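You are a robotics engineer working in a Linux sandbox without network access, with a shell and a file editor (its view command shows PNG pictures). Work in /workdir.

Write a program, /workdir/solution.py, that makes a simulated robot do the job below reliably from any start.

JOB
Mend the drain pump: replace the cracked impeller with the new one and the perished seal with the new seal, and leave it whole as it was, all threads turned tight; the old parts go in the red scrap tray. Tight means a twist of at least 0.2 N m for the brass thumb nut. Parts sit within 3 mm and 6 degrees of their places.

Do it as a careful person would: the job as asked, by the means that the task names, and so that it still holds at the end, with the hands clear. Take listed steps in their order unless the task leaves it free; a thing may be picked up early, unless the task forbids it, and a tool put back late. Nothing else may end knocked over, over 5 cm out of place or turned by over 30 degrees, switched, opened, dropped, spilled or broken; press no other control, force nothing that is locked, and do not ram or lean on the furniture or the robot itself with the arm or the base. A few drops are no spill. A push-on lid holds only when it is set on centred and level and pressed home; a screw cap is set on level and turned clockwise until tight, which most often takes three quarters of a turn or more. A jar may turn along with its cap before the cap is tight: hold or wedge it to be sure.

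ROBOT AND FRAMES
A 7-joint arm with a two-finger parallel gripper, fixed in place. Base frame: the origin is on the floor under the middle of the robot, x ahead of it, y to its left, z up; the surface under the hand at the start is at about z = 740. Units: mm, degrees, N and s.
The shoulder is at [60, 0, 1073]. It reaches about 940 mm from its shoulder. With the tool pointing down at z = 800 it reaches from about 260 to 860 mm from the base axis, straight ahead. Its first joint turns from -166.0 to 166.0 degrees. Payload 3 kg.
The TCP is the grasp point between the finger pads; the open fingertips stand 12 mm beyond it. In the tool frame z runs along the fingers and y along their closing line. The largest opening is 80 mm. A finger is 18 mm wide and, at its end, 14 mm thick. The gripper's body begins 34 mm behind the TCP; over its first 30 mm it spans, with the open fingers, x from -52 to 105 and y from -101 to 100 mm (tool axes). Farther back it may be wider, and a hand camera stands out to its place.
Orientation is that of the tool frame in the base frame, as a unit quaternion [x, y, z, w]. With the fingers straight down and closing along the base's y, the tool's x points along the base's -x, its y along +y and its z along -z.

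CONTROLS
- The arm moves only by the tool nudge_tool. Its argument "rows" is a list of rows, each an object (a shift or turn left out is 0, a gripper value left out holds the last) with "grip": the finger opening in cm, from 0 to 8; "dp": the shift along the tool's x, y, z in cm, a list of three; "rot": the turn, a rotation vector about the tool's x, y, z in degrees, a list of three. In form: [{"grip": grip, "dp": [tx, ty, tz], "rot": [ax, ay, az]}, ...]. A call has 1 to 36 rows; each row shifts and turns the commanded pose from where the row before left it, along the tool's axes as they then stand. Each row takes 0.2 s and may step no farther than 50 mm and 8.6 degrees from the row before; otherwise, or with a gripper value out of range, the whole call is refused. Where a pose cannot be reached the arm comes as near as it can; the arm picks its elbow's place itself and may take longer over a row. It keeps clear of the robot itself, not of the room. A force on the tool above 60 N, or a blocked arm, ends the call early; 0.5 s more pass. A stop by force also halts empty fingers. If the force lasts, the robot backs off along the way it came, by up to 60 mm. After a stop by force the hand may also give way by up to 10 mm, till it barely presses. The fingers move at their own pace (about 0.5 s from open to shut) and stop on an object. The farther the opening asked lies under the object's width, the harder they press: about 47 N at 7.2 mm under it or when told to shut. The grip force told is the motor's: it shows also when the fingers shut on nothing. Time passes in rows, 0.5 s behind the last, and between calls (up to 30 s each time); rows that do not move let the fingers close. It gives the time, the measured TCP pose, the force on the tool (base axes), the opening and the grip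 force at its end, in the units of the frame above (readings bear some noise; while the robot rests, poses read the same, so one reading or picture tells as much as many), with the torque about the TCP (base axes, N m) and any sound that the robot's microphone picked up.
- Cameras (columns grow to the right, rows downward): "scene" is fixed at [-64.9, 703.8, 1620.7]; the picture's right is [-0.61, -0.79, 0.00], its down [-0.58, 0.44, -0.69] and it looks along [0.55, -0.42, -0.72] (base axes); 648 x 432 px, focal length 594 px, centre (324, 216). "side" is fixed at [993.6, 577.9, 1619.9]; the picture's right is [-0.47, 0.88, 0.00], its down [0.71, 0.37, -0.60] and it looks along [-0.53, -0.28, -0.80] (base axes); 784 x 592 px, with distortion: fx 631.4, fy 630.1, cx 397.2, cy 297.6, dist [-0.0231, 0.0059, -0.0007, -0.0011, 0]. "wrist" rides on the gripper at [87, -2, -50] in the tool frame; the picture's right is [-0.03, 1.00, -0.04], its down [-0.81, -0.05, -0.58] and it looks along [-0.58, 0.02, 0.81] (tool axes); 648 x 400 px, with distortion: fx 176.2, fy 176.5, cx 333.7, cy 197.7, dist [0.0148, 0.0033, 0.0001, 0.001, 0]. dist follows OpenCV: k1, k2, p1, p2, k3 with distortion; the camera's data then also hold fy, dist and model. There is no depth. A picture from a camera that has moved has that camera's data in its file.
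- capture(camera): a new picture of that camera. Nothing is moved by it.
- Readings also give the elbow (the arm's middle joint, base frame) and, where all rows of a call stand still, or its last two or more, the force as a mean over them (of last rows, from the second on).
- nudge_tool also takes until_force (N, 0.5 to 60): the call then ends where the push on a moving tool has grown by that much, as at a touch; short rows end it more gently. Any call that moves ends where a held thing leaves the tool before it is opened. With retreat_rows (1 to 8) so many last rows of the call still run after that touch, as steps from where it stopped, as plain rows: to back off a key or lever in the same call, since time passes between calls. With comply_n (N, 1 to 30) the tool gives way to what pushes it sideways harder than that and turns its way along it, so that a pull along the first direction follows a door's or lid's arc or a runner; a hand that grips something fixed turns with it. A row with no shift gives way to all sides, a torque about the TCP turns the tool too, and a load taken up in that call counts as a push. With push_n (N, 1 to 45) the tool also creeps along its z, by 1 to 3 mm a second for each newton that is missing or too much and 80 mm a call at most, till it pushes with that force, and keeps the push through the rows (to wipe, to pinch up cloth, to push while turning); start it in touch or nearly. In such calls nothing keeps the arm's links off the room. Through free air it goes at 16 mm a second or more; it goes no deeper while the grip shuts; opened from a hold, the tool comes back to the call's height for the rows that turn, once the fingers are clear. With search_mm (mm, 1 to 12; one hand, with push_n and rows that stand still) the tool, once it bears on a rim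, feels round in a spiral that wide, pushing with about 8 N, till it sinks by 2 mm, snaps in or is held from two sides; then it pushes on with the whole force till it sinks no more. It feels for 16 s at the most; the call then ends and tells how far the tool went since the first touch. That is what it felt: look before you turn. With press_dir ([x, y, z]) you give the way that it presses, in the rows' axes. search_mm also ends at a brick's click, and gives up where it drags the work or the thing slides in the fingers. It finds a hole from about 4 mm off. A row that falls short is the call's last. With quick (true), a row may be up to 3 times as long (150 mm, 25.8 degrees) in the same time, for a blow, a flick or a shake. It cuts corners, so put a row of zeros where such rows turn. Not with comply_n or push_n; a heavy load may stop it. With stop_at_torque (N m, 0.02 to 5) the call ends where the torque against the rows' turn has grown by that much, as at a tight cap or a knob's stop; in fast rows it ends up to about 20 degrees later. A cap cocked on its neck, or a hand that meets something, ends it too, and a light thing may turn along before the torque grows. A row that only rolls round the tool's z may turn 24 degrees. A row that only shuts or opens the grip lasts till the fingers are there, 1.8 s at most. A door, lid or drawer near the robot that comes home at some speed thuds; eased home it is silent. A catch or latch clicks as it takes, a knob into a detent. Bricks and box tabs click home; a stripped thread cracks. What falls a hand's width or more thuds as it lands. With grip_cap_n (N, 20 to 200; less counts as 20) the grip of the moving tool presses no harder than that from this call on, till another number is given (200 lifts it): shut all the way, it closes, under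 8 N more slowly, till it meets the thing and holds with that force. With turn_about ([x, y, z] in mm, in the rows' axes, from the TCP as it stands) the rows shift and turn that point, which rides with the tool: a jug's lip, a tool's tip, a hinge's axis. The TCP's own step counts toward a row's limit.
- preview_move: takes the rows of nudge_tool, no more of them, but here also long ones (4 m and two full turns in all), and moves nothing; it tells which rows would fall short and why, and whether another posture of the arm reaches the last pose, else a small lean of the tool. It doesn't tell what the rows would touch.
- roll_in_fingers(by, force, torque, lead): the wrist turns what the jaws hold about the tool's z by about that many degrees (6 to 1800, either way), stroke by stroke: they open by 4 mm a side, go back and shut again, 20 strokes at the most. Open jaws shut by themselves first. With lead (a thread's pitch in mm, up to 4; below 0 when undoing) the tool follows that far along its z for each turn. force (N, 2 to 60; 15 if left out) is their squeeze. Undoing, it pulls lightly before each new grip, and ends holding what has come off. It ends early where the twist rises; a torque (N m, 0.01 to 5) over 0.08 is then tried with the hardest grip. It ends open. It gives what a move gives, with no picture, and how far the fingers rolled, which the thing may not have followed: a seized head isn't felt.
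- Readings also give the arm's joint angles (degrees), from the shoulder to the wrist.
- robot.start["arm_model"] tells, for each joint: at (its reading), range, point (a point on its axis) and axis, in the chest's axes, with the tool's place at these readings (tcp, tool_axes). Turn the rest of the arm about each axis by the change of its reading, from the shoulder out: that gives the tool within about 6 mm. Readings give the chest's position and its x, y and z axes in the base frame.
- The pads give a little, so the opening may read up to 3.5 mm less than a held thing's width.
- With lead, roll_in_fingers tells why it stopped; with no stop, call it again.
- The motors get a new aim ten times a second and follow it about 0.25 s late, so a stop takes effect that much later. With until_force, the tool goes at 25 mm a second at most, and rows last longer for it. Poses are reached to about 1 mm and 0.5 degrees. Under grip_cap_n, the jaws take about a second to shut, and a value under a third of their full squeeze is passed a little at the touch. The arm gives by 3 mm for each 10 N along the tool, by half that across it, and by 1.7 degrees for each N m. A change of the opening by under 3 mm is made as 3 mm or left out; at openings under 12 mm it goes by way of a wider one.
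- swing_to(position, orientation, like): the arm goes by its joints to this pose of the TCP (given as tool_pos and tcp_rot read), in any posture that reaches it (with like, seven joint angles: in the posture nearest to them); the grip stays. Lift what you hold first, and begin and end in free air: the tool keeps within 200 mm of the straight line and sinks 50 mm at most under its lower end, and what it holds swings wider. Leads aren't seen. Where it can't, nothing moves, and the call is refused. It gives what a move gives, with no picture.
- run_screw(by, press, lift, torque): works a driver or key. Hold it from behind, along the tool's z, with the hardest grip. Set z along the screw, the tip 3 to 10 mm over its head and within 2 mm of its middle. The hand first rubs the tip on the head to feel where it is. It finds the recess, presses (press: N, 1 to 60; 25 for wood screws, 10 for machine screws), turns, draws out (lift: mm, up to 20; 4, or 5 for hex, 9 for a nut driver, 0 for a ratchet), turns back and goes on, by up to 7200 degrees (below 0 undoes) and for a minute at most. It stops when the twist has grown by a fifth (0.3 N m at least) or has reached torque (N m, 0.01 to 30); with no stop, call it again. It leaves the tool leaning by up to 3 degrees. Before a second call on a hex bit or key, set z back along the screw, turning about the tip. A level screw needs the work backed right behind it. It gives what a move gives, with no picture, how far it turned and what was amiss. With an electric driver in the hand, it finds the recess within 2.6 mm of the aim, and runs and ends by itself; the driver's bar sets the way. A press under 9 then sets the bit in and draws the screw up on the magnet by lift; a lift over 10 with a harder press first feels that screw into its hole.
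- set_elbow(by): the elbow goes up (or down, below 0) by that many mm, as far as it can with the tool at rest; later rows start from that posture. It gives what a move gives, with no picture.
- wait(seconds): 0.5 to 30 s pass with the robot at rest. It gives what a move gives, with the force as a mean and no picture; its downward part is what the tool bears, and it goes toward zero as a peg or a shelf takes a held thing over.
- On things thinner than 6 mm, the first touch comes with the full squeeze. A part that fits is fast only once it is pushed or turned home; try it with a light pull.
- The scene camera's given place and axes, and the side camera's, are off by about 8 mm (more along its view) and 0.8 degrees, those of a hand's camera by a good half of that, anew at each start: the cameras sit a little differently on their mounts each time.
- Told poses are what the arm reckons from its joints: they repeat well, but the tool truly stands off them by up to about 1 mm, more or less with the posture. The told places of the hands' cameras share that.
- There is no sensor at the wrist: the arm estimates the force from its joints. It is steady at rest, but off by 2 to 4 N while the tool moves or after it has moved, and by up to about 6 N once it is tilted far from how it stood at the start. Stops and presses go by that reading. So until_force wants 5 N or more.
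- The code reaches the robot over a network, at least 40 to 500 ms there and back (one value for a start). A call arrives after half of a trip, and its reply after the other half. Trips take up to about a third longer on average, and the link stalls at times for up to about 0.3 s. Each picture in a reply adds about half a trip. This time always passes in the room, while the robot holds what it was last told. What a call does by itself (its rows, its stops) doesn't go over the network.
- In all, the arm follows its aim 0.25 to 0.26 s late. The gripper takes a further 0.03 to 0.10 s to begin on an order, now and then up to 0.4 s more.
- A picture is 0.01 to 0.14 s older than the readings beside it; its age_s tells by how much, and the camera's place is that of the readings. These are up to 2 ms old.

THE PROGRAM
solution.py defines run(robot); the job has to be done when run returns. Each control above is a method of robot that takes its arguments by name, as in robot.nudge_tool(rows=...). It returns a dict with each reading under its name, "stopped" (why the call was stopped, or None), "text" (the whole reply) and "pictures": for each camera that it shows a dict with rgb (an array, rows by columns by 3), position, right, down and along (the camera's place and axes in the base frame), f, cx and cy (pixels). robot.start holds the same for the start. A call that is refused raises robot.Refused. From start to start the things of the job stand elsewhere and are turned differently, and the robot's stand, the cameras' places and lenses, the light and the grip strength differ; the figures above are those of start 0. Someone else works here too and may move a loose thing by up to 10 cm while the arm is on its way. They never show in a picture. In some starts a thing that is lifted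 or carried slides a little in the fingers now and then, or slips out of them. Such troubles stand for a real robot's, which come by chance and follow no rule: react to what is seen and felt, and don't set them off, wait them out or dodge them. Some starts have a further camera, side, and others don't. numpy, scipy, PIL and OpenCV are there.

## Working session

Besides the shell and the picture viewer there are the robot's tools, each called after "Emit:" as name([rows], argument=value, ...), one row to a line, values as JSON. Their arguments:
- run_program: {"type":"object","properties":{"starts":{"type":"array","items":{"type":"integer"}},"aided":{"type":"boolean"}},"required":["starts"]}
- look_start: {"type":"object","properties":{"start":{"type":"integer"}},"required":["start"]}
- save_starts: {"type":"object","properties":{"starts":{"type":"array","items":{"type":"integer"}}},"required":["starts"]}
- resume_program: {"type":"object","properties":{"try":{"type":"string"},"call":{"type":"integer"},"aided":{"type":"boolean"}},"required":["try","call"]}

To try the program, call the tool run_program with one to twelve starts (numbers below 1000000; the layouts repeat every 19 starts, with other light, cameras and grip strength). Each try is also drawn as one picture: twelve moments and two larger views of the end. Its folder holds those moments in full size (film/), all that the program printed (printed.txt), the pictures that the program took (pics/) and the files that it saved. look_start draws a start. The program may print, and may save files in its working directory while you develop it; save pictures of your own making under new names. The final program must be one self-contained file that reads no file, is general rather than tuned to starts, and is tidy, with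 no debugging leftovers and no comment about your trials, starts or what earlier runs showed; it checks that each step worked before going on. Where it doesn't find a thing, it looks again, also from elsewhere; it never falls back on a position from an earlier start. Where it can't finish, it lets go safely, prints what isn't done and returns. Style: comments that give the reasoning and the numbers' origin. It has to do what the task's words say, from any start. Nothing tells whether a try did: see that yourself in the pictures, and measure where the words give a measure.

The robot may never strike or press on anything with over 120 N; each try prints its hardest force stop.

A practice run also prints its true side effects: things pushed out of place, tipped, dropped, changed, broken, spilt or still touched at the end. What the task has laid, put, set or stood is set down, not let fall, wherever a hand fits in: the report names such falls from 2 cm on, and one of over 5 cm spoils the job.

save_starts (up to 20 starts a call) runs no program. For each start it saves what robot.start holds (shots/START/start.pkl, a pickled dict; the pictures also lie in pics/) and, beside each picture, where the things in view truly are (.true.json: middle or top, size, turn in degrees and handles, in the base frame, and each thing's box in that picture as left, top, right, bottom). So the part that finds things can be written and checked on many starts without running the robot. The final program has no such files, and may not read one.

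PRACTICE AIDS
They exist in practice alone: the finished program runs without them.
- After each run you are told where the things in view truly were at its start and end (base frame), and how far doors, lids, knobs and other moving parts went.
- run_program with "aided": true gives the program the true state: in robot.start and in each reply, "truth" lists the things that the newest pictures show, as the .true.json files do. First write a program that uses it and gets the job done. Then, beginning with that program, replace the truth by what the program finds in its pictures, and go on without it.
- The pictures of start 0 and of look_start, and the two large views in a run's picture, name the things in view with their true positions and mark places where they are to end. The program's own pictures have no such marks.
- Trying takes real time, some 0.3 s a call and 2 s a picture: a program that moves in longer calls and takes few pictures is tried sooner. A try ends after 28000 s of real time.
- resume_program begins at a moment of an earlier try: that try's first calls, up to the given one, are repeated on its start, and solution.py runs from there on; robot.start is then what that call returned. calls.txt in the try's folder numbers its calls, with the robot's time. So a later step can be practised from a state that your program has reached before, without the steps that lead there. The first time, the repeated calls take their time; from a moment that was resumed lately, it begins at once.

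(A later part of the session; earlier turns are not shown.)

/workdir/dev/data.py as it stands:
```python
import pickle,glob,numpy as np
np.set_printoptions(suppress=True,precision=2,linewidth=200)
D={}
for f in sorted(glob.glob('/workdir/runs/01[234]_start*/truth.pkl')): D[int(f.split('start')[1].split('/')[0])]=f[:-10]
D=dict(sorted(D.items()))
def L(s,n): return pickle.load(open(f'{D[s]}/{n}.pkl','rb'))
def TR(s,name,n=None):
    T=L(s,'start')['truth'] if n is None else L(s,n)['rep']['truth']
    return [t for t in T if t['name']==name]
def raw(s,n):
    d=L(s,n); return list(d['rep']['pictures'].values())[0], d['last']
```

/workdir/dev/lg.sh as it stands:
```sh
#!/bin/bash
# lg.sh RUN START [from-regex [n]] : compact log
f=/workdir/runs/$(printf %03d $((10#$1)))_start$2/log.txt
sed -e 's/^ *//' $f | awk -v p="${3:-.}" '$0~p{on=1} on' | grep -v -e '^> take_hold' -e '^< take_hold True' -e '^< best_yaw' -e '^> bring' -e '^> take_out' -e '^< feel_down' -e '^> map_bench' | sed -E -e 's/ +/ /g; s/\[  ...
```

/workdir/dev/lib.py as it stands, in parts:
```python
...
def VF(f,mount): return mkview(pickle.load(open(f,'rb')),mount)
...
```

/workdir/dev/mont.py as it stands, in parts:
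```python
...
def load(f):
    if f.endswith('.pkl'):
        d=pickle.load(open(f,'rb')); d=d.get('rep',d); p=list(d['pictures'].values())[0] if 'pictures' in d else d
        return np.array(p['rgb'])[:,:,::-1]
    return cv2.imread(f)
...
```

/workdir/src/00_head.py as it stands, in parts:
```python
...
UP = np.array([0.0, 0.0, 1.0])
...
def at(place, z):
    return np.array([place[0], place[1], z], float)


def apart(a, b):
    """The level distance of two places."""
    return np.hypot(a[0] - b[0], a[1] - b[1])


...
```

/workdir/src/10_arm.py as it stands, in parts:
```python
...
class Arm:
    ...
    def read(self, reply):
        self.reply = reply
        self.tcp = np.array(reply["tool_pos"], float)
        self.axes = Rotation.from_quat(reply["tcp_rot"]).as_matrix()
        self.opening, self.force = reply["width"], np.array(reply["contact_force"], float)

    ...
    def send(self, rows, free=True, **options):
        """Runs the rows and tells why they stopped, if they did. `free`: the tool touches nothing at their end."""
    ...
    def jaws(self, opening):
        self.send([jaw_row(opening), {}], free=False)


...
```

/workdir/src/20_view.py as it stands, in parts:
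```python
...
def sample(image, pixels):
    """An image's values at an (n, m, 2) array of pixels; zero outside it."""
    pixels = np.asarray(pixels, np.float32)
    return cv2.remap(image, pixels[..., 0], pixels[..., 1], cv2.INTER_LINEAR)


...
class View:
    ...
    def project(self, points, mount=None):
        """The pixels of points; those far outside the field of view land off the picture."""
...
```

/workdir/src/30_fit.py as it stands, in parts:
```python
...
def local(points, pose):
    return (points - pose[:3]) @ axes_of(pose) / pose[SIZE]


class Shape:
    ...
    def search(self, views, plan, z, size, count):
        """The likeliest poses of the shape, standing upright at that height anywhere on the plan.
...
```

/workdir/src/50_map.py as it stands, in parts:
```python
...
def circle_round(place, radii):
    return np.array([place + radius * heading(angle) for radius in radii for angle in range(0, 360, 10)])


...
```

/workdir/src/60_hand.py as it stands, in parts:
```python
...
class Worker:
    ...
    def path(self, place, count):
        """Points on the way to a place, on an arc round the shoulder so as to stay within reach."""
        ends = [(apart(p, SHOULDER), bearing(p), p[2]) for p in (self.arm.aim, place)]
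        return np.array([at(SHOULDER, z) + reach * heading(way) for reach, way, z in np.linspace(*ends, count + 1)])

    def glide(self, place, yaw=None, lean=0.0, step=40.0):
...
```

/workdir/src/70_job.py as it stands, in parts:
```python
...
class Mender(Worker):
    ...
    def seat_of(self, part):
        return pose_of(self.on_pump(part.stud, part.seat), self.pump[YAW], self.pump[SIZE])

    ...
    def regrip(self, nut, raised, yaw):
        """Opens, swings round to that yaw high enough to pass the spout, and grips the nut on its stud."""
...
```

```bash
cd /workdir && T=1 W=200 dev/lg.sh 29 4 '^#240 ' 200 | grep -v -e '^L [2-9]v' -e look_from | head -70
```

```text
#240 t443.0 n5 [595.5,163.4,1082.5] [-0.1 27.7 17. ] F [2.6,-1.7,-0.4] Tz -0.12 w 80.0 g 0.1 
#241 v026
> find_part new seal 4v . 736.16
< find_part [547.88 -159.1 742.07 -0.]
> pick_up new seal
#242 t449.1 n9 [548.8,-158.0,1082.8] [0.1 -0.1 -12.9] F [1.4,-0.7,-1.5] Tz 0.05 w 80.0 g 0.0 
#243 t451.3 n8 [547.3,-158.2,791.0] [0. -0.1 -13. ] F [1.3,0.0,0.2] Tz 0.01 w 80.0 g 0.0 
#244 t452.4 n2 [547.2,-158.1,790.9] [0. -0.1 -13. ] F [1.5,0.1,-0.1] Tz 0.01 w 64.0 g 0.0 
> spot new seal
#245 v027 T:n-seal[549.0,-155.0,744.0,751.0]y-101t0 T:s-board[499.0,-144.0,732.0,744.0]y-103t0
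L 1v [549.2 -155.76 743.79 -0.] 0.25
< spot True
#246 t453.7 n2 [547.2,-158.1,791.0] [0. -0.1 -13. ] F [1.5,0.2,-0.2] Tz 0.01 w 64.0 g 0.0 
> settle [549.2 -155.76 767.49] M
#247 t454.5 n1 [549.1,-155.8,767.4] [0. -0.1 -12.9] F [1.7,-0.6,0.2] Tz 0.11 w 64.0 g 0.1 
> feel_down 755.19
#248 t456.1 n5 u6 [548.7,-155.6,755.6] [0. -0.1 -13. ] F [1.5,-1.0,0.2] Tz 0.06 w 64.0 g 0.1 
#249 t457.8 n2 [548.6,-155.6,755.6] [0. -0.1 -13. ] F [1.4,-1.0,0.3] Tz 0.06 w 49.1 g 0.1 
in_hand ([-0.6 -0. 11.81],12.99)
#250 t459.9 n5 [549.3,-155.5,780.3] [0. -0.2 -12.9] F [1.4,-0.1,-1.8] Tz -0.08 w 49.5 g 0.4 
#251 v028 T:n-seal[550.0,-154.0,766.0,774.0]y-100t1 T:s-board[499.0,-144.0,732.0,744.0]y-103t0
H new-sea[0,2,2]t1
L 1v [548.63 -155.1 766.21 0. -0.41 -3. 0.96] 0.34
> fit_seal
> line_up 100.00 84.01
#252 t461.6 n4 [548.0,-154.8,917.9] [0.2 0. -12.9] F [2.2,0.0,-1.2] Tz -0.13 w 49.5 g 0.2 
#253 t464.8 n13 [655.1,183.9,916.9] [-0.1 0.2 84.1] F [1.7,-2.2,-1.5] Tz -0.07 w 52.6 g 0.0 
#254 t465.8 n2 [655.3,184.3,852.5] [-0. 0.2 83.8] F [1.6,-0.4,-0.2] Tz 0.02 w 52.6 g 0.0 
#255 v029 T:d-pump[655.0,185.0,732.0,837.0]y-96t0 T:n-impeller[655.0,186.0,799.0,833.0]y145t0
L 1v [655. 184.63 840.03 96.98 0.28 -0.43 0.96] -0.02
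! line_up Lost('the new seal slipped from the fingers')
! fit_seal Lost('the new seal slipped from the fingers')
> seek new seal
#256 t467.8 n6 [655.1,183.6,1081.8] [-0. 0.2 83.8] F [2.2,-0.5,-2.0] Tz -0.1 w 52.6 g 0.0 
#257 t470.2 n9 [666.2,287.4,1082.2] [-0.1 23.3 25.5] F [1.7,-2.4,-0.3] Tz -0.13 w 52.6 g 0.1 
#258 t471.4 n2 [665.9,287.9,1082.4] [-0. 23.3 25.6] F [1.1,-2.0,-0.3] Tz -0.15 w 79.6 g 0.1 
#259 v030
#260 t473.2 n5 [723.0,105.2,1081.5] [0.3 23.1 9.3] F [1.8,-1.2,-0.2] Tz -0.11 w 79.6 g 0.0 
#261 v031
> find_part new seal 2v . 736.16
> find_part new seal 2v . 812.50
#262 t477.4 n3 [750.6,214.4,1081.8] [0. 10.1 17.3] F [1.7,-0.8,-1.6] Tz -0.04 w 79.6 g 0.1 
#263 v032
#264 t479.4 n5 [595.1,165.4,1081.9] [-0.1 28.1 17.2] F [2.6,-0.9,-1.2] Tz -0.05 w 79.6 g 0.0 
#265 v033
> find_part new seal 4v . 736.16
< find_part [548.32 -162.19 740.13 0.02]
> pick_up new seal
#266 t484.4 n9 [547.9,-161.9,1082.7] [0. 0. -13.] F [2.0,0.2,-0.4] Tz -0.09 w 79.6 g 0.0 
#267 t486.8 n8 [548.6,-161.5,789.4] [-0.1 0.1 -12.9] F [2.3,-0.6,0.0] Tz 0.0 w 79.6 g 0.0 
#268 t487.8 n2 [548.6,-161.6,789.5] [-0.2 0.1 -12.9] F [2.2,-0.8,-0.1] Tz 0.0 w 64.4 g 0.1 
> spot new seal
#269 v034 T:n-seal[550.0,-156.0,744.0,751.0]y-96t0 T:s-board[499.0,-144.0,732.0,744.0]y-103t0
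L 1v [551.42 -157. 741.69 0.02] 0.25
< spot True
#270 t489.0 n2 [548.6,-161.6,789.6] [-0.2 0.1 -12.9] F [2.2,-0.7,-0.1] Tz 0.0 w 64.4 g 0.1 
> settle [551.42 -157. 765.39] M
#271 t489.8 n1 [551.5,-156.6,764.8] [-0.2 0.1 -12.9] F [0.9,-0.8,-0.8] Tz 0.03 w 64.4 g 0.2 
#272 t491.0 n3 [551.3,-157.0,765.9] [-0.2 0.1 -12.9] F [1.7,-0.4,-1.5] Tz -0.04 w 64.4 g 0.1 
> feel_down 753.09
#273 t492.6 n5 u6 [551.4,-156.9,753.0] [-0.2 0.1 -12.9] F [1.4,-0.3,0.4] Tz -0.06 w 64.4 g 0.0 
#274 t493.8 n2 [551.3,-156.8,753.0] [-0.2 0.1 -12.9] F [1.4,-0.4,0.6] Tz -0.06 w 51.5 g 0.0 
in_hand ([-0.17 -0. 11.31],13.01)
#275 t495.4 n5 [551.0,-156.7,778.1] [-0.1 0.1 -12.9] F [1.7,-0.6,-2.9] Tz -0.19 w 51.5 g 0.2 
#276 v035 T:n-seal[550.0,-155.0,769.0,776.0]y-95t0 T:s-board[499.0,-144.0,732.0,744.0]y-103t0
SLID new-sea[,2,,1,-3]t0
L 1v [551.17 -157.05 767.72 0.03 0.05 -2.29 0.96] 0.41
> fit_seal
> line_up 100.00 84.01
#277 t497.1 n4 [551.1,-156.7,917.6] [-0.1 0.1 -12.9] F [1.8,-0.8,-2.0] Tz -0.07 w 51.5 g 0.1 
```

```bash
cd /workdir && for f in runs/028_*/log.txt runs/029_*/log.txt; do echo -n "${f:5:11} "; awk '/> pick_up new seal/{on=1} on&&/> feel_down/{fd++} on&&fd>=1{print} /STATE fit_seal/{exit} fd>=2{exit}' $f | grep -o -E -e ' w [0-9.]+' -e '(H|SLID) new.*' | uniq | tr '\n' ' ' | cut -c1-170; echo; done; grep -h -E '^ *(H|SLID) ' runs/029*/log.txt | sed 's/^ *//' | sort | uniq -c | sort -k3 | awk '{printf "%s:%s%s  ",$1,($2=="SLID"?"!":""),$3}' | cut -c1-2500
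```

```text
028_start1/  w 63.0  w 49.9 

028_start13  w 66.0  w 53.0 

028_start6/  w 62.6  w 48.1 

028_start8/  w 68.2  w 55.0 

029_start0/ 
029_start10  w 63.0  w 50.0 H new-sea[-1,,0,,0]t0  w 50.0 H new-sea[,0,-1,,0]t0  w 50.0 

029_start2/  w 66.0  w 53.3 H new-sea[0,0,1]t0  w 53.3 H new-sea[0,0,1]t0  w 53.3 

029_start3/  w 66.1  w 52.8 H new-sea[0,0,0]t0  w 52.8 H new-sea[,0,-1,,1]t0 H new-sea[,0,-1,,0]t0  w 52.8 

029_start4/  w 64.0  w 49.1  w 49.5 H new-sea[0,1,3]t2  w 52.3  w 80.0  w 64.0 

029_start5/  w 66.2  w 53.3 H new-sea[-1,,1,-1]t0  w 53.3 H new-sea[-1,,0,,0]t0  w 53.3 

029_start7/  w 64.3  w 51.1 H new-sea[-1,,0,,0]t0  w 51.1 H new-sea[-1,,0,,1]t0  w 51.1 

029_start9/  w 63.2  w 50.2 H new-sea[0,0,0]t0  w 50.2 H new-sea[0,0,0]t0  w 50.2 

1:cover[,0,-1,,0]t0  1:cover[,1,,1,-1]t0  1:cover[-1,,0,,0]t0  1:cover[-1,-1,-1]t0  1:cover[0,0,1]t0  1:cover[0,2,1]t0  1:cover[1,0,0]t0  1:new-imp[,0,,0,-1]t0  1:!new-imp[,0,,0,-1]t6  1:new-imp[,1,-1,-1]t0  1:!new-imp[-1,,0,,0]t6  1:new-imp[0,0,1]t0  1:!new-imp[0,0,1]t6  1:new-imp[0,1,0]t0  2:new-imp[1,0,0]t0  3:new-sea[,0,-1,,0]t0  1:new-sea[,0,-1,,1]t0  2:new-sea[,1,,0,-2]t0  1:!new-sea[,2,,1,-3]t0  4:new-sea[-1,,0,,0]t0  2:new-sea[-1,,0,,1]t0  1:new-sea[-1,,1,-1]t0  4:new-sea[0,0,0]t0  3:new-sea[0,0,1]t0  1:new-sea[0,1,3]t2  1:new-sea[0,2,2]t1  2:thumb-n[,0,,1,-1]t0  2:thumb-n[,0,-1,,0]t0  3:thumb-n[-1,,0,,0]t0  1:thumb-n[-1,,0,,1]t0  5:thumb-n[0,0,0]t0  
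```

```bash
cd /workdir && T=1 W=200 dev/lg.sh 29 9 '> pick_up new imp' 200 | grep -v -e '^L [2-9]v' -e look_from | sed -n '14,75p'
```

```text
#205 v019
#206 t411.9 n5 [769.5,141.3,1092.1] [0.1 9.3 11.1] F [0.5,-0.3,0.7] Tz -0.19 w 80.0 g 0.0 
#207 v020
> find_part new impeller 2v . 746.67
< find_part [849.46 187.69 743.49 25.09]
#208 t413.9 n4 [849.0,187.8,1092.6] [-2.4 -12.2 23.6] F [-0.9,-0.2,-1.3] Tz -0.02 w 80.0 g 0.0 
#209 t416.1 n8 [849.1,187.9,811.7] [-0.7 -3.7 23.3] F [0.0,-0.9,0.6] Tz -0.11 w 80.0 g 0.1 
#210 t417.3 n2 [849.0,187.5,811.5] [-0.7 -3.7 23.3] F [0.0,-1.1,0.1] Tz -0.06 w 49.8 g 0.1 
> spot new impeller
#211 v021 T:n-impeller[849.0,187.0,743.0,776.0]y143t0
L 1v [850.14 187.93 742.67 22.46] 0.34
< spot True
#212 t418.7 n2 [849.0,187.5,811.5] [-0.7 -3.7 23.3] F [0.1,-1.2,0.1] Tz -0.07 w 25.8 g 0.1 
> settle [850.14 187.93 792.54] M
#213 t419.6 n1 [849.9,187.5,792.9] [-1. -5.9 23.3] F [1.0,-1.1,0.1] Tz -0.06 w 25.8 g 0.0 
#214 t420.7 n3 [850.6,187.5,792.3] [-1. -5.9 23.3] F [0.4,-0.7,1.2] Tz 0.14 w 25.8 g 0.1 
#215 t421.9 n3 [850.7,187.7,792.6] [-1. -5.9 23.3] F [-0.5,-0.2,1.3] Tz 0.01 w 25.8 g 0.0 
#216 t423.1 n3 [850.2,187.7,793.1] [-1. -5.9 23.3] F [0.0,-0.3,0.3] Tz -0.15 w 25.8 g 0.2 
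> feel_down 773.04
#217 t425.3 n8 u6 [850.2,188.1,772.9] [-1. -5.9 23.3] F [-0.1,-0.5,1.1] Tz -0.21 w 25.8 g 0.1 
#218 t426.5 n2 [850.2,188.1,772.9] [-1. -5.9 23.3] F [-0.1,-0.5,1.0] Tz -0.2 w 12.0 g 64.9 
in_hand ([3.23 -0. 30.06],-0.92)
#219 t428.1 n5 [850.0,188.1,797.7] [-0.8 -4.9 23.2] F [-0.4,-0.9,0.2] Tz -0.01 w 12.0 g 64.3 
> fit_impeller
> slip_on 88.00 136.10 14.62 12
> line_up 88.00 136.10
#220 t430.4 n8 [849.4,187.9,1093.2] [-2.1 -12.1 23.5] F [-0.1,1.5,0.7] Tz -0.12 w 12.0 g 65.0 
#221 t434.0 n15 [520.4,396.3,1092.0] [0. -0.1 136. ] F [1.6,-2.0,1.1] Tz -0.16 w 12.0 g 64.8 
#222 t436.0 n6 [520.2,397.0,868.8] [0. 0. 136.1] F [-0.4,-2.5,0.7] Tz -0.03 w 12.0 g 65.2 
#223 v022 T:d-pump[521.0,397.0,743.0,846.0]y-45t0 T:n-impeller[522.0,395.0,836.0,874.0]y-104t6
SLID new-imp[-1,,0,,0]t6
L 1v [520.62 396.58 742.67 135.23] 0.35
L 1v [520.56 395.86 839.83 132.08 -0.54 -0.03 0.94] 0.32
> settle [520.25 397.72 860.28] M
#224 t437.0 n1 [520.1,397.7,859.8] [0. 0. 136.1] F [-0.5,-1.6,1.3] Tz 0.05 w 12.0 g 64.5 
< line_up 837.66
> feel_down 833.66
#225 t438.2 n11 u5 [520.2,397.3,858.0] [0. 0. 136.1] F [-0.1,-1.4,1.8] Tz 0.07 w 12.0 g 65.1 STOP in row 3: touch
#226 t439.3 n10 u5 [520.2,397.4,858.0] [0. 0. 136.1] F [-0.4,-0.9,1.3] Tz 0.14 w 12.0 g 65.3 STOP in row 2: touch
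#227 t445.6 n5 {'push_n': 12,'search_mm': 3} [517.2,400.1,852.8] [-0.7 -0. 136.1] F [1.7,0.7,1.9] Tz 0.08 w 12.0 g 65.1 STOP in row 5: sank
> feel_down 833.66
#228 t446.6 n8 u5 [517.1,400.1,852.8] [-0.7 -0. 136.1] F [1.5,0.3,2.1] Tz 0.07 w 12.0 g 64.6 STOP in row 2: touch
#229 t448.4 n6 [516.8,400.0,882.5] [0. 0.3 136.1] F [0.6,0.8,-1.1] Tz -0.1 w 12.0 g 65.5 
> line_up 88.00 136.10
#230 t449.4 n2 [517.4,400.3,928.0] [-0.1 -0.3 136.1] F [-0.5,-0.5,0.9] Tz -0.01 w 12.0 g 65.4 
#231 t450.2 n1 [520.8,396.3,928.0] [-0.1 -0.1 136.1] F [-1.4,-0.2,0.6] Tz -0.12 w 12.0 g 64.9 
#232 t451.2 n2 [520.9,397.0,869.0] [-0.2 -0.2 136.1] F [0.2,-0.7,0.2] Tz 0.02 w 12.0 g 64.9 
#233 v023 T:d-pump[521.0,397.0,743.0,846.0]y-45t0 T:n-impeller[523.0,395.0,836.0,875.0]y-104t6
SLID new-imp[,0,,0,-1]t6
L 1v [520.61 397.04 742.67 135.16] 0.35
L 1v [520.96 396.61 840.12 133.44 -1.2 0.1 0.94] 0.32
> settle [520.55 397.42 860.19] M
#234 t452.2 n1 [520.8,397.9,860.2] [-0.1 -0.1 136.1] F [0.7,-0.7,0.7] Tz -0.03 w 12.0 g 65.5 
#235 t453.4 n3 [521.0,397.6,860.1] [-0.1 -0.1 136.1] F [1.1,-0.8,0.5] Tz -0.03 w 12.0 g 65.6 
#236 t454.6 n3 [520.2,397.4,860.0] [-0.1 -0.1 136.1] F [1.5,-0.1,0.7] Tz -0.08 w 12.0 g 65.5 
#237 t455.8 n3 [520.6,397.6,860.1] [-0.1 -0.1 136.1] F [0.9,0.0,0.6] Tz -0.11 w 12.0 g 64.7 
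< line_up 837.57
> feel_down 833.57
#238 t457.0 n11 u5 [520.4,397.7,857.8] [-0.1 -0.1 136.1] F [0.6,0.3,2.2] Tz -0.07 w 12.0 g 65.3 STOP in row 3: touch
#239 t458.1 n10 u5 [520.4,397.5,857.8] [-0.1 -0.1 136.1] F [0.4,-0.1,3.1] Tz -0.01 w 12.0 g 65.3 STOP in row 3: touch
#240 t462.4 n5 {'push_n': 12,'search_mm': 4} [518.0,399.8,852.8] [0. -0.7 136.3] F [0.1,-0.8,1.0] Tz 0.06 w 12.0 g 65.2 STOP in row 5: sank
> feel_down 833.57
```

```bash
cd /workdir && for s in 3 5; do T=1 W=200 dev/lg.sh 29 $s '> do_up_nut' 400 | grep '^#' | awk '/torque$/&&!on{on=1; print p2; print p1} {p2=p1;p1=$0} on' | head -34 | sed -E "s/\{'stop_at_torque': 0.35\}/S/; s/ t[0-9.]+ / /; s/\[[0-9.-]+,[0-9.-]+,([0-9.]+)\] \[[^ ]+ [^ ]+ ([^]]+)\]/z\1 y\2/; s/STOP in row//"; echo; done
```

```text
#326 n17 z853.0 y-146.2 F [-1.9,0.5,1.3] Tz 0.08 w 33.8 g 0.0 
#327 n2 z853.2 y-146.2 F [-2.1,0.4,1.5] Tz 0.08 w 27.4 g 32.4 
#328 n14 S z852.8 y70.9 F [-3.5,2.0,0.3] Tz -0.01 w 27.4 g 33.0  8: torque
#329 n11 z851.3 y-146.1 F [-2.6,0.8,0.8] Tz -0.13 w 34.2 g 0.0 
#330 n2 z851.4 y-146.1 F [-2.7,0.0,1.1] Tz -0.14 w 27.7 g 32.6 
#331 n2 z851.4 y-147.7 F [-4.6,-1.1,1.7] Tz -0.08 w 27.7 g 32.7 
#332 n2 z851.4 y-149.6 F [-4.6,-1.6,1.9] Tz -0.14 w 27.7 g 32.9 
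#333 n2 z851.4 y-151.8 F [-3.8,-1.2,2.9] Tz -0.01 w 27.7 g 33.4 
#334 n5 z852.7 y-146.2 F [-2.6,0.7,1.4] Tz -0.2 w 34.6 g 0.0 
#335 n2 z852.8 y-146.2 F [-3.1,1.8,1.7] Tz -0.16 w 27.4 g 33.2 
#336 n14 S z852.8 y-158.  F [-3.7,0.7,0.4] Tz -0.24 w 27.4 g 32.9  2: torque
#337 n6 z852.3 y-145.6 F [-3.0,1.2,0.1] Tz -0.08 w 34.6 g 0.1 
#338 n2 z852.2 y-145.7 F [-3.2,1.4,0.2] Tz -0.04 w 28.1 g 32.7 
#339 n2 z852.2 y-147.  F [-3.3,2.6,0.5] Tz 0.11 w 28.1 g 32.4 
#340 n2 z852.3 y-149.3 F [-2.9,0.4,0.2] Tz 0.0 w 27.7 g 32.9 
#341 n2 z852.3 y-151.3 F [-1.9,0.7,-0.2] Tz 0.05 w 27.7 g 33.2 
#342 n6 z852.2 y-146.  F [-3.7,2.1,1.0] Tz -0.1 w 35.0 g 0.0 
#343 n2 z852.1 y-146.  F [-3.6,4.4,0.6] Tz -0.07 w 28.1 g 32.8 
#344 n14 S z852.0 y-165.1 F [-3.7,2.4,1.1] Tz -0.06 w 27.7 g 33.3  3: torque
#345 n6 z852.0 y-145.9 F [-2.2,-0.4,0.7] Tz -0.22 w 34.6 g 0.1 
#346 n2 z852.1 y-145.9 F [-3.0,0.4,0.8] Tz -0.25 w 28.1 g 33.0 
#347 n2 z852.1 y-147.8 F [-0.9,1.0,0.4] Tz -0.24 w 27.7 g 33.1 
#348 n2 z852.1 y-149.8 F [-1.0,0.0,0.3] Tz -0.16 w 27.7 g 32.7 
#349 n2 z852.0 y-151.9 F [-2.7,0.5,-0.4] Tz -0.02 w 27.7 g 32.8 
#350 n6 z852.8 y-146.2 F [-2.3,0.2,3.0] Tz -0.16 w 35.0 g 0.1 
#351 n2 z852.8 y-146.3 F [-1.7,0.0,2.9] Tz -0.17 w 28.1 g 32.4 
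#352 n14 S z852.3 y-166.1 F [-3.4,0.3,-0.8] Tz -0.08 w 27.7 g 32.4  3: torque
#353 n6 z852.2 y-145.6 F [-3.3,2.9,0.5] Tz 0.07 w 34.6 g 0.1 
#354 n2 z852.3 y-145.6 F [-3.2,3.2,0.2] Tz 0.02 w 28.1 g 33.4 
#355 n2 z852.3 y-147.3 F [-2.6,1.3,-1.0] Tz 0.18 w 27.7 g 33.3 
#356 n2 z852.2 y-149.4 F [-3.0,1.3,-1.0] Tz 0.12 w 27.7 g 32.6 
#357 n2 z852.2 y-151.5 F [-2.9,2.4,0.1] Tz 0.14 w 27.7 g 33.0 
#358 n6 z851.9 y-146.2 F [-2.2,1.4,0.6] Tz -0.12 w 34.6 g 0.0 
#359 n2 z851.9 y-146.2 F [-2.1,1.1,0.3] Tz -0.09 w 28.1 g 33.4 

#329 n18 z853.9 y-127.7 F [1.3,-0.4,1.2] Tz 0.02 w 34.0 g 0.0 
#330 n2 z853.8 y-127.8 F [3.1,-2.1,1.6] Tz 0.04 w 27.0 g 63.0 
#331 n14 S z853.8 y179.1 F [3.5,1.8,0.5] Tz -0.02 w 27.0 g 63.1  4: torque
#332 n8 z852.1 y-127.1 F [0.5,0.5,0.3] Tz 0.09 w 34.0 g 0.0 
#333 n2 z852.4 y-127.1 F [0.9,-0.4,0.4] Tz -0.05 w 27.4 g 62.8 
#334 n2 z852.4 y-128.2 F [0.2,1.2,0.6] Tz 0.8 w 27.4 g 63.3 
#335 n2 z852.4 y-130.2 F [-0.6,-1.1,1.0] Tz 0.7 w 27.4 g 62.6 
#336 n2 z852.4 y-132.1 F [-0.6,-1.3,0.8] Tz 0.6 w 27.4 g 63.1 
#337 n2 z852.4 y-133.3 F [0.3,0.3,-0.1] Tz 0.05 w 41.4 g 0.0 
#338 n1 z886.7 y-133.2 F [0.6,-0.4,0.8] Tz 0.09 w 41.4 g 0.1 
#339 n2 z927.9 y-133.3 F [-0.1,-0.8,0.4] Tz -0.12 w 41.4 g 0.0 
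#340 n13 z926.8 y128.9 F [0.3,0.8,0.5] Tz -0.05 w 41.4 g 0.0 
#341 n4 z799.6 y129.1 F [0.8,-0.7,0.0] Tz -0.04 w 41.4 g 0.1 
#342 n2 z799.3 y129.1 F [0.9,-0.7,0.0] Tz -0.02 w 50.3 g 0.1 
#343 v030 T:b-nut[683.0,276.0,742.0,759.0]y-88t0
#344 n2 z799.2 y129.1 F [1.0,-0.8,0.0] Tz -0.01 w 41.4 g 0.1 
#345 n1 z776.1 y128.6 F [-0.3,-0.3,0.9] Tz 0.06 w 41.4 g 0.1 
#346 n6 u6 z761.3 y128.6 F [-0.5,0.1,1.5] Tz 0.17 w 41.4 g 0.1 
#347 n2 z761.1 y128.6 F [-0.5,0.0,1.3] Tz 0.16 w 27.4 g 63.5 
#348 n5 z786.0 y128.6 F [0.4,0.0,-0.9] Tz -0.07 w 27.4 g 62.8 
#349 n4 z926.6 y128.6 F [1.1,-0.2,-1.0] Tz 0.1 w 27.4 g 63.4 
#350 n14 z926.9 y-126.1 F [0.8,-0.3,0.4] Tz -0.02 w 27.4 g 63.1 
#351 n2 z882.8 y-125.6 F [-0.3,-0.2,1.3] Tz -0.15 w 27.4 g 63.0 
#352 v031 T:d-pump[606.0,463.0,742.0,851.0]y-127t0 T:n-impeller[606.0,463.0,811.0,846.0]y-66t0 T:n-seal[606.0,464.0,821.0,828.0]y-38t0 T:p-cover[606.0,464.0,828.0,867.0]y-127t0 T:b-nut[638.0,506.0,864
#353 n1 z874.7 y-125.6 F [-0.3,-0.2,1.5] Tz -0.1 w 27.4 g 62.8 
#354 n3 z874.1 y-125.6 F [-0.8,-0.6,0.6] Tz -0.07 w 27.4 g 62.8 
#355 n3 z874.9 y-125.6 F [-0.6,-0.4,0.4] Tz -0.06 w 27.4 g 63.1 
#356 n3 z874.2 y-125.6 F [-0.9,-0.7,0.0] Tz -0.11 w 27.4 g 62.9 
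#357 n3 z874.6 y-125.6 F [-1.6,0.6,0.3] Tz 0.06 w 27.4 g 62.9 
#358 n3 z875.2 y-125.6 F [-0.7,-0.5,-0.9] Tz 0.1 w 27.4 g 62.6 
#359 n3 z875.0 y-125.6 F [-0.2,-0.5,-0.9] Tz -0.05 w 27.4 g 62.7 
#360 n11 u5 z867.0 y-125.6 F [2.2,1.8,-0.8] Tz -0.13 w 27.4 g 63.0  6: touch
#361 n8 u5 z860.1 y-125.6 F [2.3,1.7,0.0] Tz -0.05 w 27.4 g 62.4  6: touch
#362 n5 z859.5 y-125.6 F [-0.2,-0.8,1.8] Tz 0.04 w 34.0 g 0.0 
```

```bash
cd /workdir && cat dev/lib.py | head -60; cat dev/t9.py | head -50; cat dev/sm.py
```

```text
import sys,glob,time; sys.path.insert(0,'/workdir/dev')
from data import *
from mont import load,mont
for _f in sorted(glob.glob('/workdir/src/*.py')): exec(compile(open(_f).read(),_f,'exec'))
def mkview(d,mount):
    pic=list(d['rep']['pictures'].values())[0]; l=d['last']
    v=View(pic,np.array(l['tool_pos'],float),Rotation.from_quat(l['tcp_rot']).as_matrix(),l['width'],mount); v.rgb=pic['rgb']; v.truth=d['rep'].get('truth'); return v
def V(s,n,mount): return mkview(L(s,n),mount)
def VF(f,mount): return mkview(pickle.load(open(f,'rb')),mount)
def tpose(s):
    t=TR(s,'drain pump')[0]; return pose_of([*t['centre'][:2],t['foot_top_z'][0]],t['yaw'],t['size'][0]/180)
def draw(v,items,sc=2,half=None,gam=.65,size=None):
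    px=[sh.outline(v,p)[1] for sh,p in items]; A=np.vstack(px)
    if not len(A): A=np.array([[324,200.]])
    c=(A.min(0)+A.max(0))/2; h=int(half or max(A.max(0)-A.min(0))*.56+8)
    if size: sc=size/2/h
    M=np.array([[sc,0,-sc*(c[0]-h)],[0,sc,-sc*(c[1]-h)]])
    im=cv2.warpAffine((255*(v.rgb[:,:,::-1]/255.)**gam).astype(np.uint8),M,(int(round(2*h*sc)),)*2,flags=cv2.INTER_CUBIC)
    for P,col in zip(px,[(0,255,0),(255,0,255),(0,255,255),(255,255,0)]*3):
        for p in P: cv2.circle(im,tuple(np.round((M@[*p,1])*8).astype(int)),8,col,-1,cv2.LINE_AA,3)
    return im
"""replay take_stock's perception on recorded runs"""
import sys; sys.path.insert(0,'/workdir/dev')
from lib import *
from maps import alltruth,drawmap
import re
def replay(d):
    log=open(d+'/log.txt').read(); log=log[:log.find('STATE take_stock')] if 'STATE take_stock' in log else log
    files=[f'{d}/{n}.pkl' for n in re.findall(r' (v\d\d\d)',log)]; D_=[pickle.load(open(f,'rb')) for f in files]
    w=Mender.__new__(Mender); w.mount=D_[-1]['mount']; w.bench=w.tray=w.board=w.held=None; w.pump_shape=PUMP; w.pump=D_[-1]['pump']; w.table=w.pump[2]
    high=[mkview(x,w.mount) for x in D_ if x['last']['tool_pos'][2]>w.table+320]; it=iter(high+high[-1:]*20)
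    w.look_from_above=lambda p:next(it); w.lookouts=lambda:iter([0*UP]*10); w.find_pump=lambda v:w.pump; w.measure_pump=lambda v:None
    sc=[]; lk=Shape.likeness
    def spy(self,v,p): r=lk(self,v,p); sc.append((self,p,r)); return r
    Shape.likeness=spy
    try: w.take_stock()
    except Failed as e: print('FAIL',e)
    Shape.likeness=lk
    return w,sc
if __name__=='__main__':
  for d in sys.argv[1:]:
    w,sc=replay(d); s=int(d.split('start')[1])%19; o=[]
    for p in (w.new_seal,w.new_impeller):
        t=TR(s,p.name)[0]['centre']
        o.append(f"{p.name[4:7]} err {apart(p.pose,t) if p.pose is not None else -1:.1f} true {max([r for a,q,r in sc if a is p.shape and apart(q,t)<6],default=0):.2f} false {max([r for a,q,r in sc if a is p.shape and apart(q,t)>=6],default=0):.2f}")
    print(d[5:],*o,'tray',np.round([w.tray.length,w.tray.width]),'board',w.board and np.round([w.board.length,w.board.width]))
import sys,glob,re
for run in sys.argv[1:]:
  for d in sorted(glob.glob(f'/workdir/runs/{int(run):03d}_start*'),key=lambda x:int(x.split('start')[1])):
    L=[l.strip() for l in open(d+'/log.txt')]; o=[]; cnt=0; lk=[]
    def flush():
        global cnt
        if cnt: o.append(f'r{cnt}'); cnt=0
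    wr=None; stock=False
    for i,l in enumerate(L):
        if l.startswith('STATE take_stock'): stock=True
        if l.startswith('> regrip'): cnt+=1; continue
        e=None
        if l.startswith('> wring'): wr=0
        elif wr is not None:
            if l[0]=='#' and re.search(r' n[345] ',l): wr+=1
            else: o.append(f'w{wr}'); wr=None
        if m:=re.match(r'> (undo_nut|lift_off \w|fit_\w\w|do_up|seek \w+)',l): e={'undo_nut':'|U','do_up':'|D','is_tight':'t'}.get(m[1],'|'+m[1].replace('lift_off ','off-'))
        elif m:=re.match(r'< proud (\S+)',l): e=f'p{float(m[1]):.1f}'
        elif 'search_mm' in l: e='S'
        elif 'STOP' in l and 'torque' in l.split('STOP')[1]: e='T'
        elif l.startswith('< is_tight'): t=[float(re.search(r'Tz (\S+)',x)[1]) for x in L[i-8:i] if x[0]=='#'][-4:]; e='/'.join(f'{x-t[0]:.2f}'[1:] for x in t[1:])+l[11]
        elif 'LEFT' in l: e='left'
        elif 'passed its' in l: e='FORCE'
        elif l.startswith('!') and not L[i-1].startswith('!'): e='!'+l.split('(',1)[1][5:34]
        elif l.startswith('< spot False'): e='nospot'
        elif l.startswith('< take_hold False'): e='nohold'
        elif stock and l.startswith('L 1v') and float(l.split()[-1])<.22: e='L'+l.split()[-1]
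        elif l.startswith('SLID'): e=l
        if m:=re.search(r'(sound|heard)\S*=(.*)',l):
            if m[2] not in('None','[]',''): e=(e or '')+'<'+m[2][:20]+'>'
        if e: flush(); o.append(e)
    flush(); print(d.split('start')[1]+':',*o)
```

```bash
cd /workdir && cat > dev/t10.py <<'E'
import sys; sys.path.insert(0,'/workdir/dev')
from lib import *
import re
rows=[]
for d in sorted(glob.glob('runs/028_*')+glob.glob('runs/029_*')):
    if not glob.glob(d+'/state_open_pump.pkl'): continue
    st=pickle.load(open(d+'/state_open_pump.pkl','rb')); log=open(d+'/log.txt').read()
    n=re.search(r'check_tray.*? (v\d\d\d)',log,re.S)[1]; v=VF(f'{d}/{n}.pkl',st['mount'])
    P=[p for p in st['poses'][:3]]; px=v.project(np.array([p[:3] for p in P]+[st['pump'][:3]])); c=px.mean(0).astype(int)
    x0,y0=np.clip(c[0]-80,0,488),np.clip(c[1]-70,0,260)
    rows.append(cv2.resize(v.rgb[y0:y0+140,x0:x0+160,::-1],None,fx=2,fy=2,interpolation=cv2.INTER_CUBIC))
    def tone(pts): return np.median(sample(v.tones,v.project(pts)[:,None])[:,0],0).round(2)
    print(d[5:],'nut',tone(circle_round(P[0][:3]+16*UP,[9])),tone(circle_round(P[1][:3]+16*UP,[9])),'table',tone(circle_round(P[0][:3],[40])),'cover',tone(circle_round(P[2][:3]+6*UP,[26])),'imp',tone(circle_round(st['poses'][4][:3]+6*UP,[5,10])))
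rows+=[0*rows[0]]*(-len(rows)%4)
cv2.imwrite('tmp/a.png',np.vstack([np.hstack(rows[i:i+4]) for i in range(0,len(rows),4)]))
E
python3 dev/t10.py
```

```text
028_start1 nut [ 4.74  0.34 -1.3 ] [ 4.55  0.36 -1.28] table [ 4.98  0.12 -0.38] cover [ 5.05  0.15 -0.34] imp [0. 0. 0.]
028_start13 nut [ 4.62  0.37 -1.24] [0. 0. 0.] table [ 4.75  0.16 -0.27] cover [ 5.13  0.16 -0.3 ] imp [0. 0. 0.]
028_start6 nut [ 4.42  0.4  -1.18] [ 4.24  0.41 -1.14] table [ 5.02  0.26 -0.25] cover [0. 0. 0.] imp [0. 0. 0.]
028_start8 nut [ 4.46  0.3  -1.23] [0. 0. 0.] table [ 5.11  0.15 -0.14] cover [0. 0. 0.] imp [0. 0. 0.]
029_start10 nut [ 4.62  0.41 -0.99] [ 4.57  0.42 -0.97] table [ 5.    0.19 -0.41] cover [ 5.09  0.18 -0.29] imp [0. 0. 0.]
029_start2 nut [ 4.72  0.36 -0.98] [0. 0. 0.] table [ 5.01  0.14 -0.32] cover [ 5.15  0.2  -0.3 ] imp [ 4.68  0.2  -0.27]
029_start3 nut [ 4.51  0.34 -1.22] [0. 0. 0.] table [ 4.97  0.17 -0.46] cover [0. 0. 0.] imp [0. 0. 0.]
029_start4 nut [ 4.63  0.29 -1.22] [ 4.89  0.23 -1.18] table [ 4.83  0.1  -0.52] cover [ 1.64  0.04 -0.1 ] imp [0. 0. 0.]
029_start5 nut [ 5.16  0.1  -0.66] [ 4.45  0.29 -1.08] table [ 4.76  0.19 -0.19] cover [0. 0. 0.] imp [0. 0. 0.]
029_start7 nut [0. 0. 0.] [0. 0. 0.] table [0. 0. 0.] cover [0. 0. 0.] imp [0. 0. 0.]
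029_start9 nut [0. 0. 0.] [ 4.6   0.35 -0.86] table [0. 0. 0.] cover [0. 0. 0.] imp [ 4.74  0.14 -0.22]
```

View /workdir/tmp/a.png

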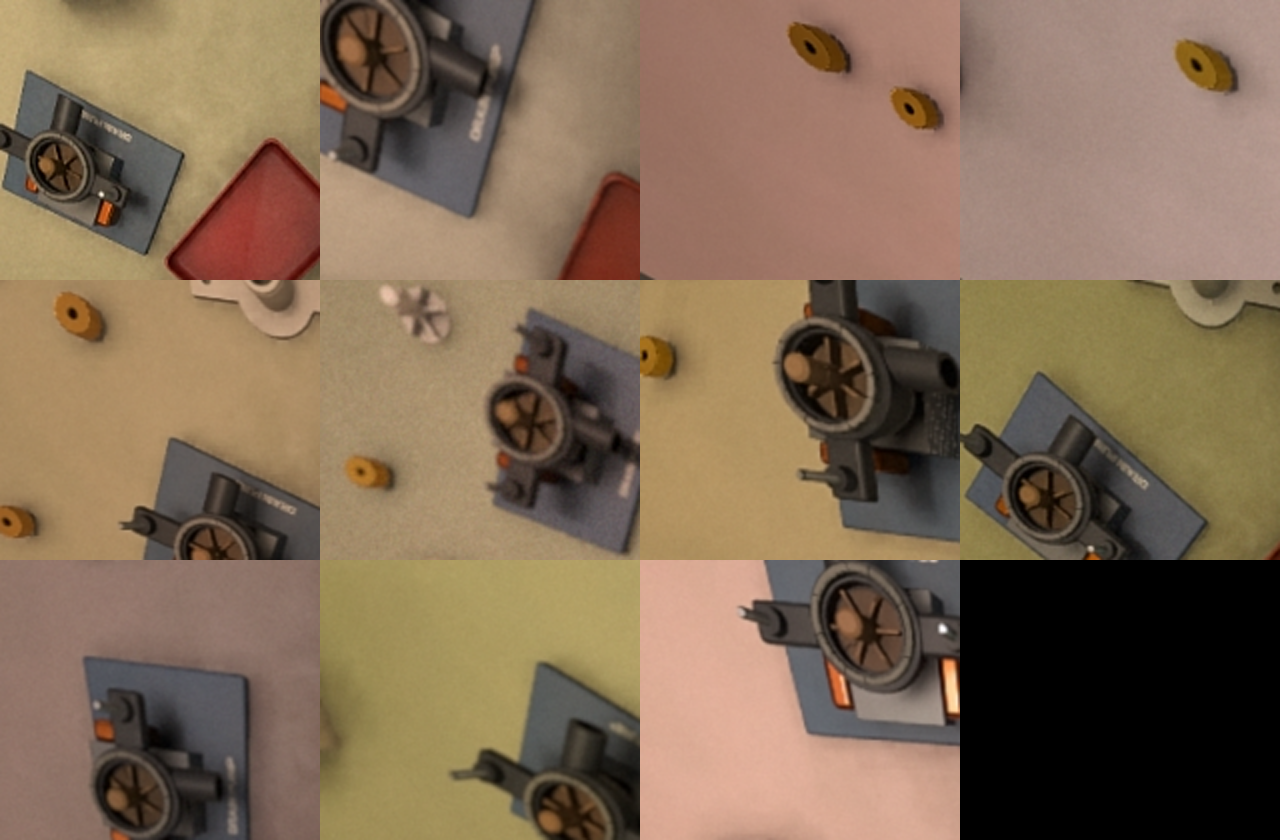

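```bash
cd /workdir && cat > dev/x1.py <<'E'
def exp(w,robot):
    arm=w.arm; nut=w.nuts[0]; yaw=arm.yaw; z=w.seat_of(nut)[2]+nut.grip
    for h in (20,25,32,45,70,25,45,70):
        w.glide(at(arm.aim,z+h),step=8); arm.jaws(31); arm.send([{}]*3)
        t=min([t for t in robot.capture(camera='wrist')['truth'] if 'nut' in t['name']],key=lambda t:apart(t['centre'],arm.tcp))
        print(h,np.round(local(np.array(t['centre']),w.pump)),t.get('tilt'),end='; ')
        if apart(t['centre'],arm.tcp)>3: break
        w.regrip(nut,t['foot_top_z'][0]-w.seat_of(nut)[2],yaw)
E
python3 dev/mkres.py runs/029_start0 take_stock dev/x1.py
```

```text
(no output)
```

Emit:
resume_program(try="029_start0", call=61, aided=true)

```text
start 0: the program ran to its end; ended at 154 s after 14 calls; force stops 0; side effects: the hand isn't clear of pump nut1; picture: runs/030_start0/film.png
truly, at the start (base frame, mm): drain pump middle [444.0, 399.0, 794.0], turned -72.0 degrees; new impeller middle [480.0, 152.0, 757.0], turned -2.0 degrees; new seal middle [544.0, 35.0, 756.0], turned -79.0 degrees; pump cover middle [444.0, 399.0, 845.0], turned -72.0 degrees; brass thumb nut middle [427.0, 450.0, 840.0], turned -72.0 degrees; brass thumb nut middle [461.0, 348.0, 840.0], turned -72.0 degrees; pump scrap top [548.0, 588.0, 744.0], turned -133.0 degrees; peaches jar middle [337.0, 182.0, 803.0], turned 137.0 degrees; spares board middle [498.0, 27.0, 746.0], turned -79.0 degrees
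truly, at the end (base frame, mm): drain pump middle [443.0, 398.0, 794.0], turned -72.0 degrees; new impeller middle [480.0, 152.0, 757.0], turned -2.0 degrees; new seal middle [544.0, 35.0, 756.0], turned -79.0 degrees; pump cover middle [443.0, 398.0, 845.0], turned -72.0 degrees; brass thumb nut middle [427.0, 449.0, 840.0], turned -72.0 degrees; brass thumb nut middle [460.0, 347.0, 846.0], turned 10.0 degrees; pump scrap top [548.0, 588.0, 744.0], turned -133.0 degrees; peaches jar middle [337.0, 182.0, 803.0], turned 137.0 degrees; red scrap tray middle [548.0, 588.0, 752.0], turned -133.0 degrees; brown carton back bottom flap middle [362.0, 253.0, 598.0], turned to 0.0 degrees (shut 90.0, open 0.0); brown carton back wall middle [394.0, 170.0, 598.0], turned to 178.0 degrees (shut 90.0, open 0.0); spares board middle [498.0, 27.0, 746.0], turned -79.0 degrees
truly, parts that move: brown carton back bottom flap turns from 90 (shut) to 0 (open) degrees: 0 at the start, 0 to 0 on the way, 0 at the end; brown carton back wall turns from 90 (shut) to 0 (open) degrees: 178 at the start, 178 to 178 on the way, 178 at the end
20 [-55.  -1. 109.] 0; 25 [-55.  -1. 109.] 0; p=8); arm.jaws(31); arm.send([{}]*3)
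    ~~~~~~~^^^^^^^^^^^^^^^^^^^^^^^^
  File "solution.py", line 804, in glide
    self.move(rows)
    ~~~~~~~~~^^^^^^
  File "solution.py", line 785, in move
    self.check_hold()
    ~~~~~~~~~~~~~~~^^
  File "solution.py", line 994, in check_hold
    raise Lost(f"the {part.name} slipped from the fingers")
<run_path>.Lost: the thumb nut slipped from the fingers
```

```bash
cd /workdir && cat > dev/x1.py <<'E'
def exp(w,robot):
    arm=w.arm; nut=w.nuts[0]; yaw=arm.yaw; z=w.seat_of(nut)[2]+nut.grip
    for h in (32,45,70,25,32,45,70,45,70):
        try: w.glide(at(arm.aim,z+h),step=20)
        except Lost: print('lost',round(arm.tcp[2]-z),end=' ')
        arm.jaws(31); arm.send([{}]*3)
        t=min([t for t in robot.capture(camera='wrist')['truth'] if 'nut' in t['name']],key=lambda t:apart(t['centre'],arm.tcp))
        print(h,np.round(local(np.array(t['centre']),w.pump)),t.get('tilt'),end='; ')
        if apart(t['centre'],arm.tcp)>3: break
        w.regrip(nut,t['foot_top_z'][0]-w.seat_of(nut)[2],yaw)
E
python3 dev/mkres.py runs/029_start0 take_stock dev/x1.py
```

```text
(no output)
```

Emit:
resume_program(try="029_start0", call=61, aided=true)

```text
start 0: the program ran to its end; ended at 150 s after 11 calls; force stops 0; side effects: none; picture: runs/031_start0/film.png
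truly, at the start (base frame, mm): drain pump middle [444.0, 399.0, 794.0], turned -72.0 degrees; new impeller middle [480.0, 152.0, 757.0], turned -2.0 degrees; new seal middle [544.0, 35.0, 756.0], turned -79.0 degrees; pump cover middle [444.0, 399.0, 845.0], turned -72.0 degrees; brass thumb nut middle [427.0, 450.0, 840.0], turned -72.0 degrees; brass thumb nut middle [461.0, 348.0, 840.0], turned -72.0 degrees; pump scrap top [548.0, 588.0, 744.0], turned -133.0 degrees; peaches jar middle [337.0, 182.0, 803.0], turned 137.0 degrees; spares board middle [498.0, 27.0, 746.0], turned -79.0 degrees
truly, at the end (base frame, mm): drain pump middle [445.0, 392.0, 794.0], turned -70.0 degrees; new impeller middle [480.0, 152.0, 757.0], turned -2.0 degrees; new seal middle [544.0, 35.0, 756.0], turned -79.0 degrees; pump cover middle [445.0, 392.0, 845.0], turned -70.0 degrees; brass thumb nut middle [426.0, 443.0, 840.0], turned -70.0 degrees; brass thumb nut middle [455.0, 361.0, 845.0], turned 20.0 degrees; pump scrap top [548.0, 588.0, 744.0], turned -133.0 degrees; peaches jar middle [337.0, 182.0, 803.0], turned 137.0 degrees; red scrap tray middle [548.0, 588.0, 752.0], turned -133.0 degrees; brown carton back bottom flap middle [362.0, 253.0, 598.0], turned to 0.0 degrees (shut 90.0, open 0.0); brown carton back wall middle [394.0, 170.0, 598.0], turned to 178.0 degrees (shut 90.0, open 0.0); spares board middle [498.0, 27.0, 746.0], turned -79.0 degrees
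truly, parts that move: brown carton back bottom flap turns from 90 (shut) to 0 (open) degrees: 0 at the start, 0 to 0 on the way, 0 at the end; brown carton back wall turns from 90 (shut) to 0 (open) degrees: 178 at the start, 178 to 178 on the way, 178 at the end
32 [-55.  -1. 109.] 0; 45 [-41.   1. 108.] 91;
```

```bash
cd /workdir; T=1 W=200 dev/lg.sh 31 0 . 30 | grep '^#' | sed -E 's/ T:p-c[^ ]*//'
```

```text
#1 t140.2 n2 [460.1,348.1,881.2] [0.1 -0.1 -125.9] F [-0.3,1.3,-0.5] Tz -0.08 w 0.0 g 36.1 STOP in row 2: LEFT
#2 t141.0 n1 [460.1,348.0,881.4] [0.1 -0.1 -125.9] F [-0.3,1.2,-0.5] Tz -0.06 w 0.0 g 36.2 
#3 t142.1 n2 [460.1,348.0,881.4] [0.1 -0.1 -125.9] F [-0.3,1.3,-0.5] Tz -0.06 w 31.0 g 0.1 
#4 t143.3 n3 [460.1,348.1,881.4] [0.1 -0.1 -125.9] F [-0.2,1.3,-0.5] Tz -0.06 w 31.0 g 0.1 
#5 v001 T:d-pump[444.0,399.0,740.0,848.0]y-72t0 T:b-nut[461.0,348.0,838.0,855.0]y5t0
#6 t145.0 n5 [460.9,347.7,857.2] [0.1 -0.1 -125.9] F [0.9,-0.2,0.1] Tz 0.03 w 34.0 g 0.0 
#7 t146.2 n2 [460.3,347.9,857.4] [-0.3 0. -125.9] F [0.4,-0.1,-0.1] Tz 0.01 w 27.1 g 46.9 
#8 t147.2 n2 [460.6,347.7,894.0] [-0.3 0. -125.9] F [0.8,0.3,-1.3] Tz 0.08 w 27.1 g 47.5 
#9 t148.3 n2 [460.6,347.9,894.4] [-0.3 0. -125.9] F [1.0,0.2,-0.4] Tz 0.04 w 31.0 g 0.0 
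#10 t149.5 n3 [460.6,347.9,894.4] [-0.3 0. -125.9] F [1.0,0.1,-0.5] Tz 0.05 w 31.0 g 0.0 
#11 v002 T:d-pump[445.0,392.0,740.0,848.0]y-70t0 T:b-nut[455.0,361.0,828.0,863.0]y20t91
```

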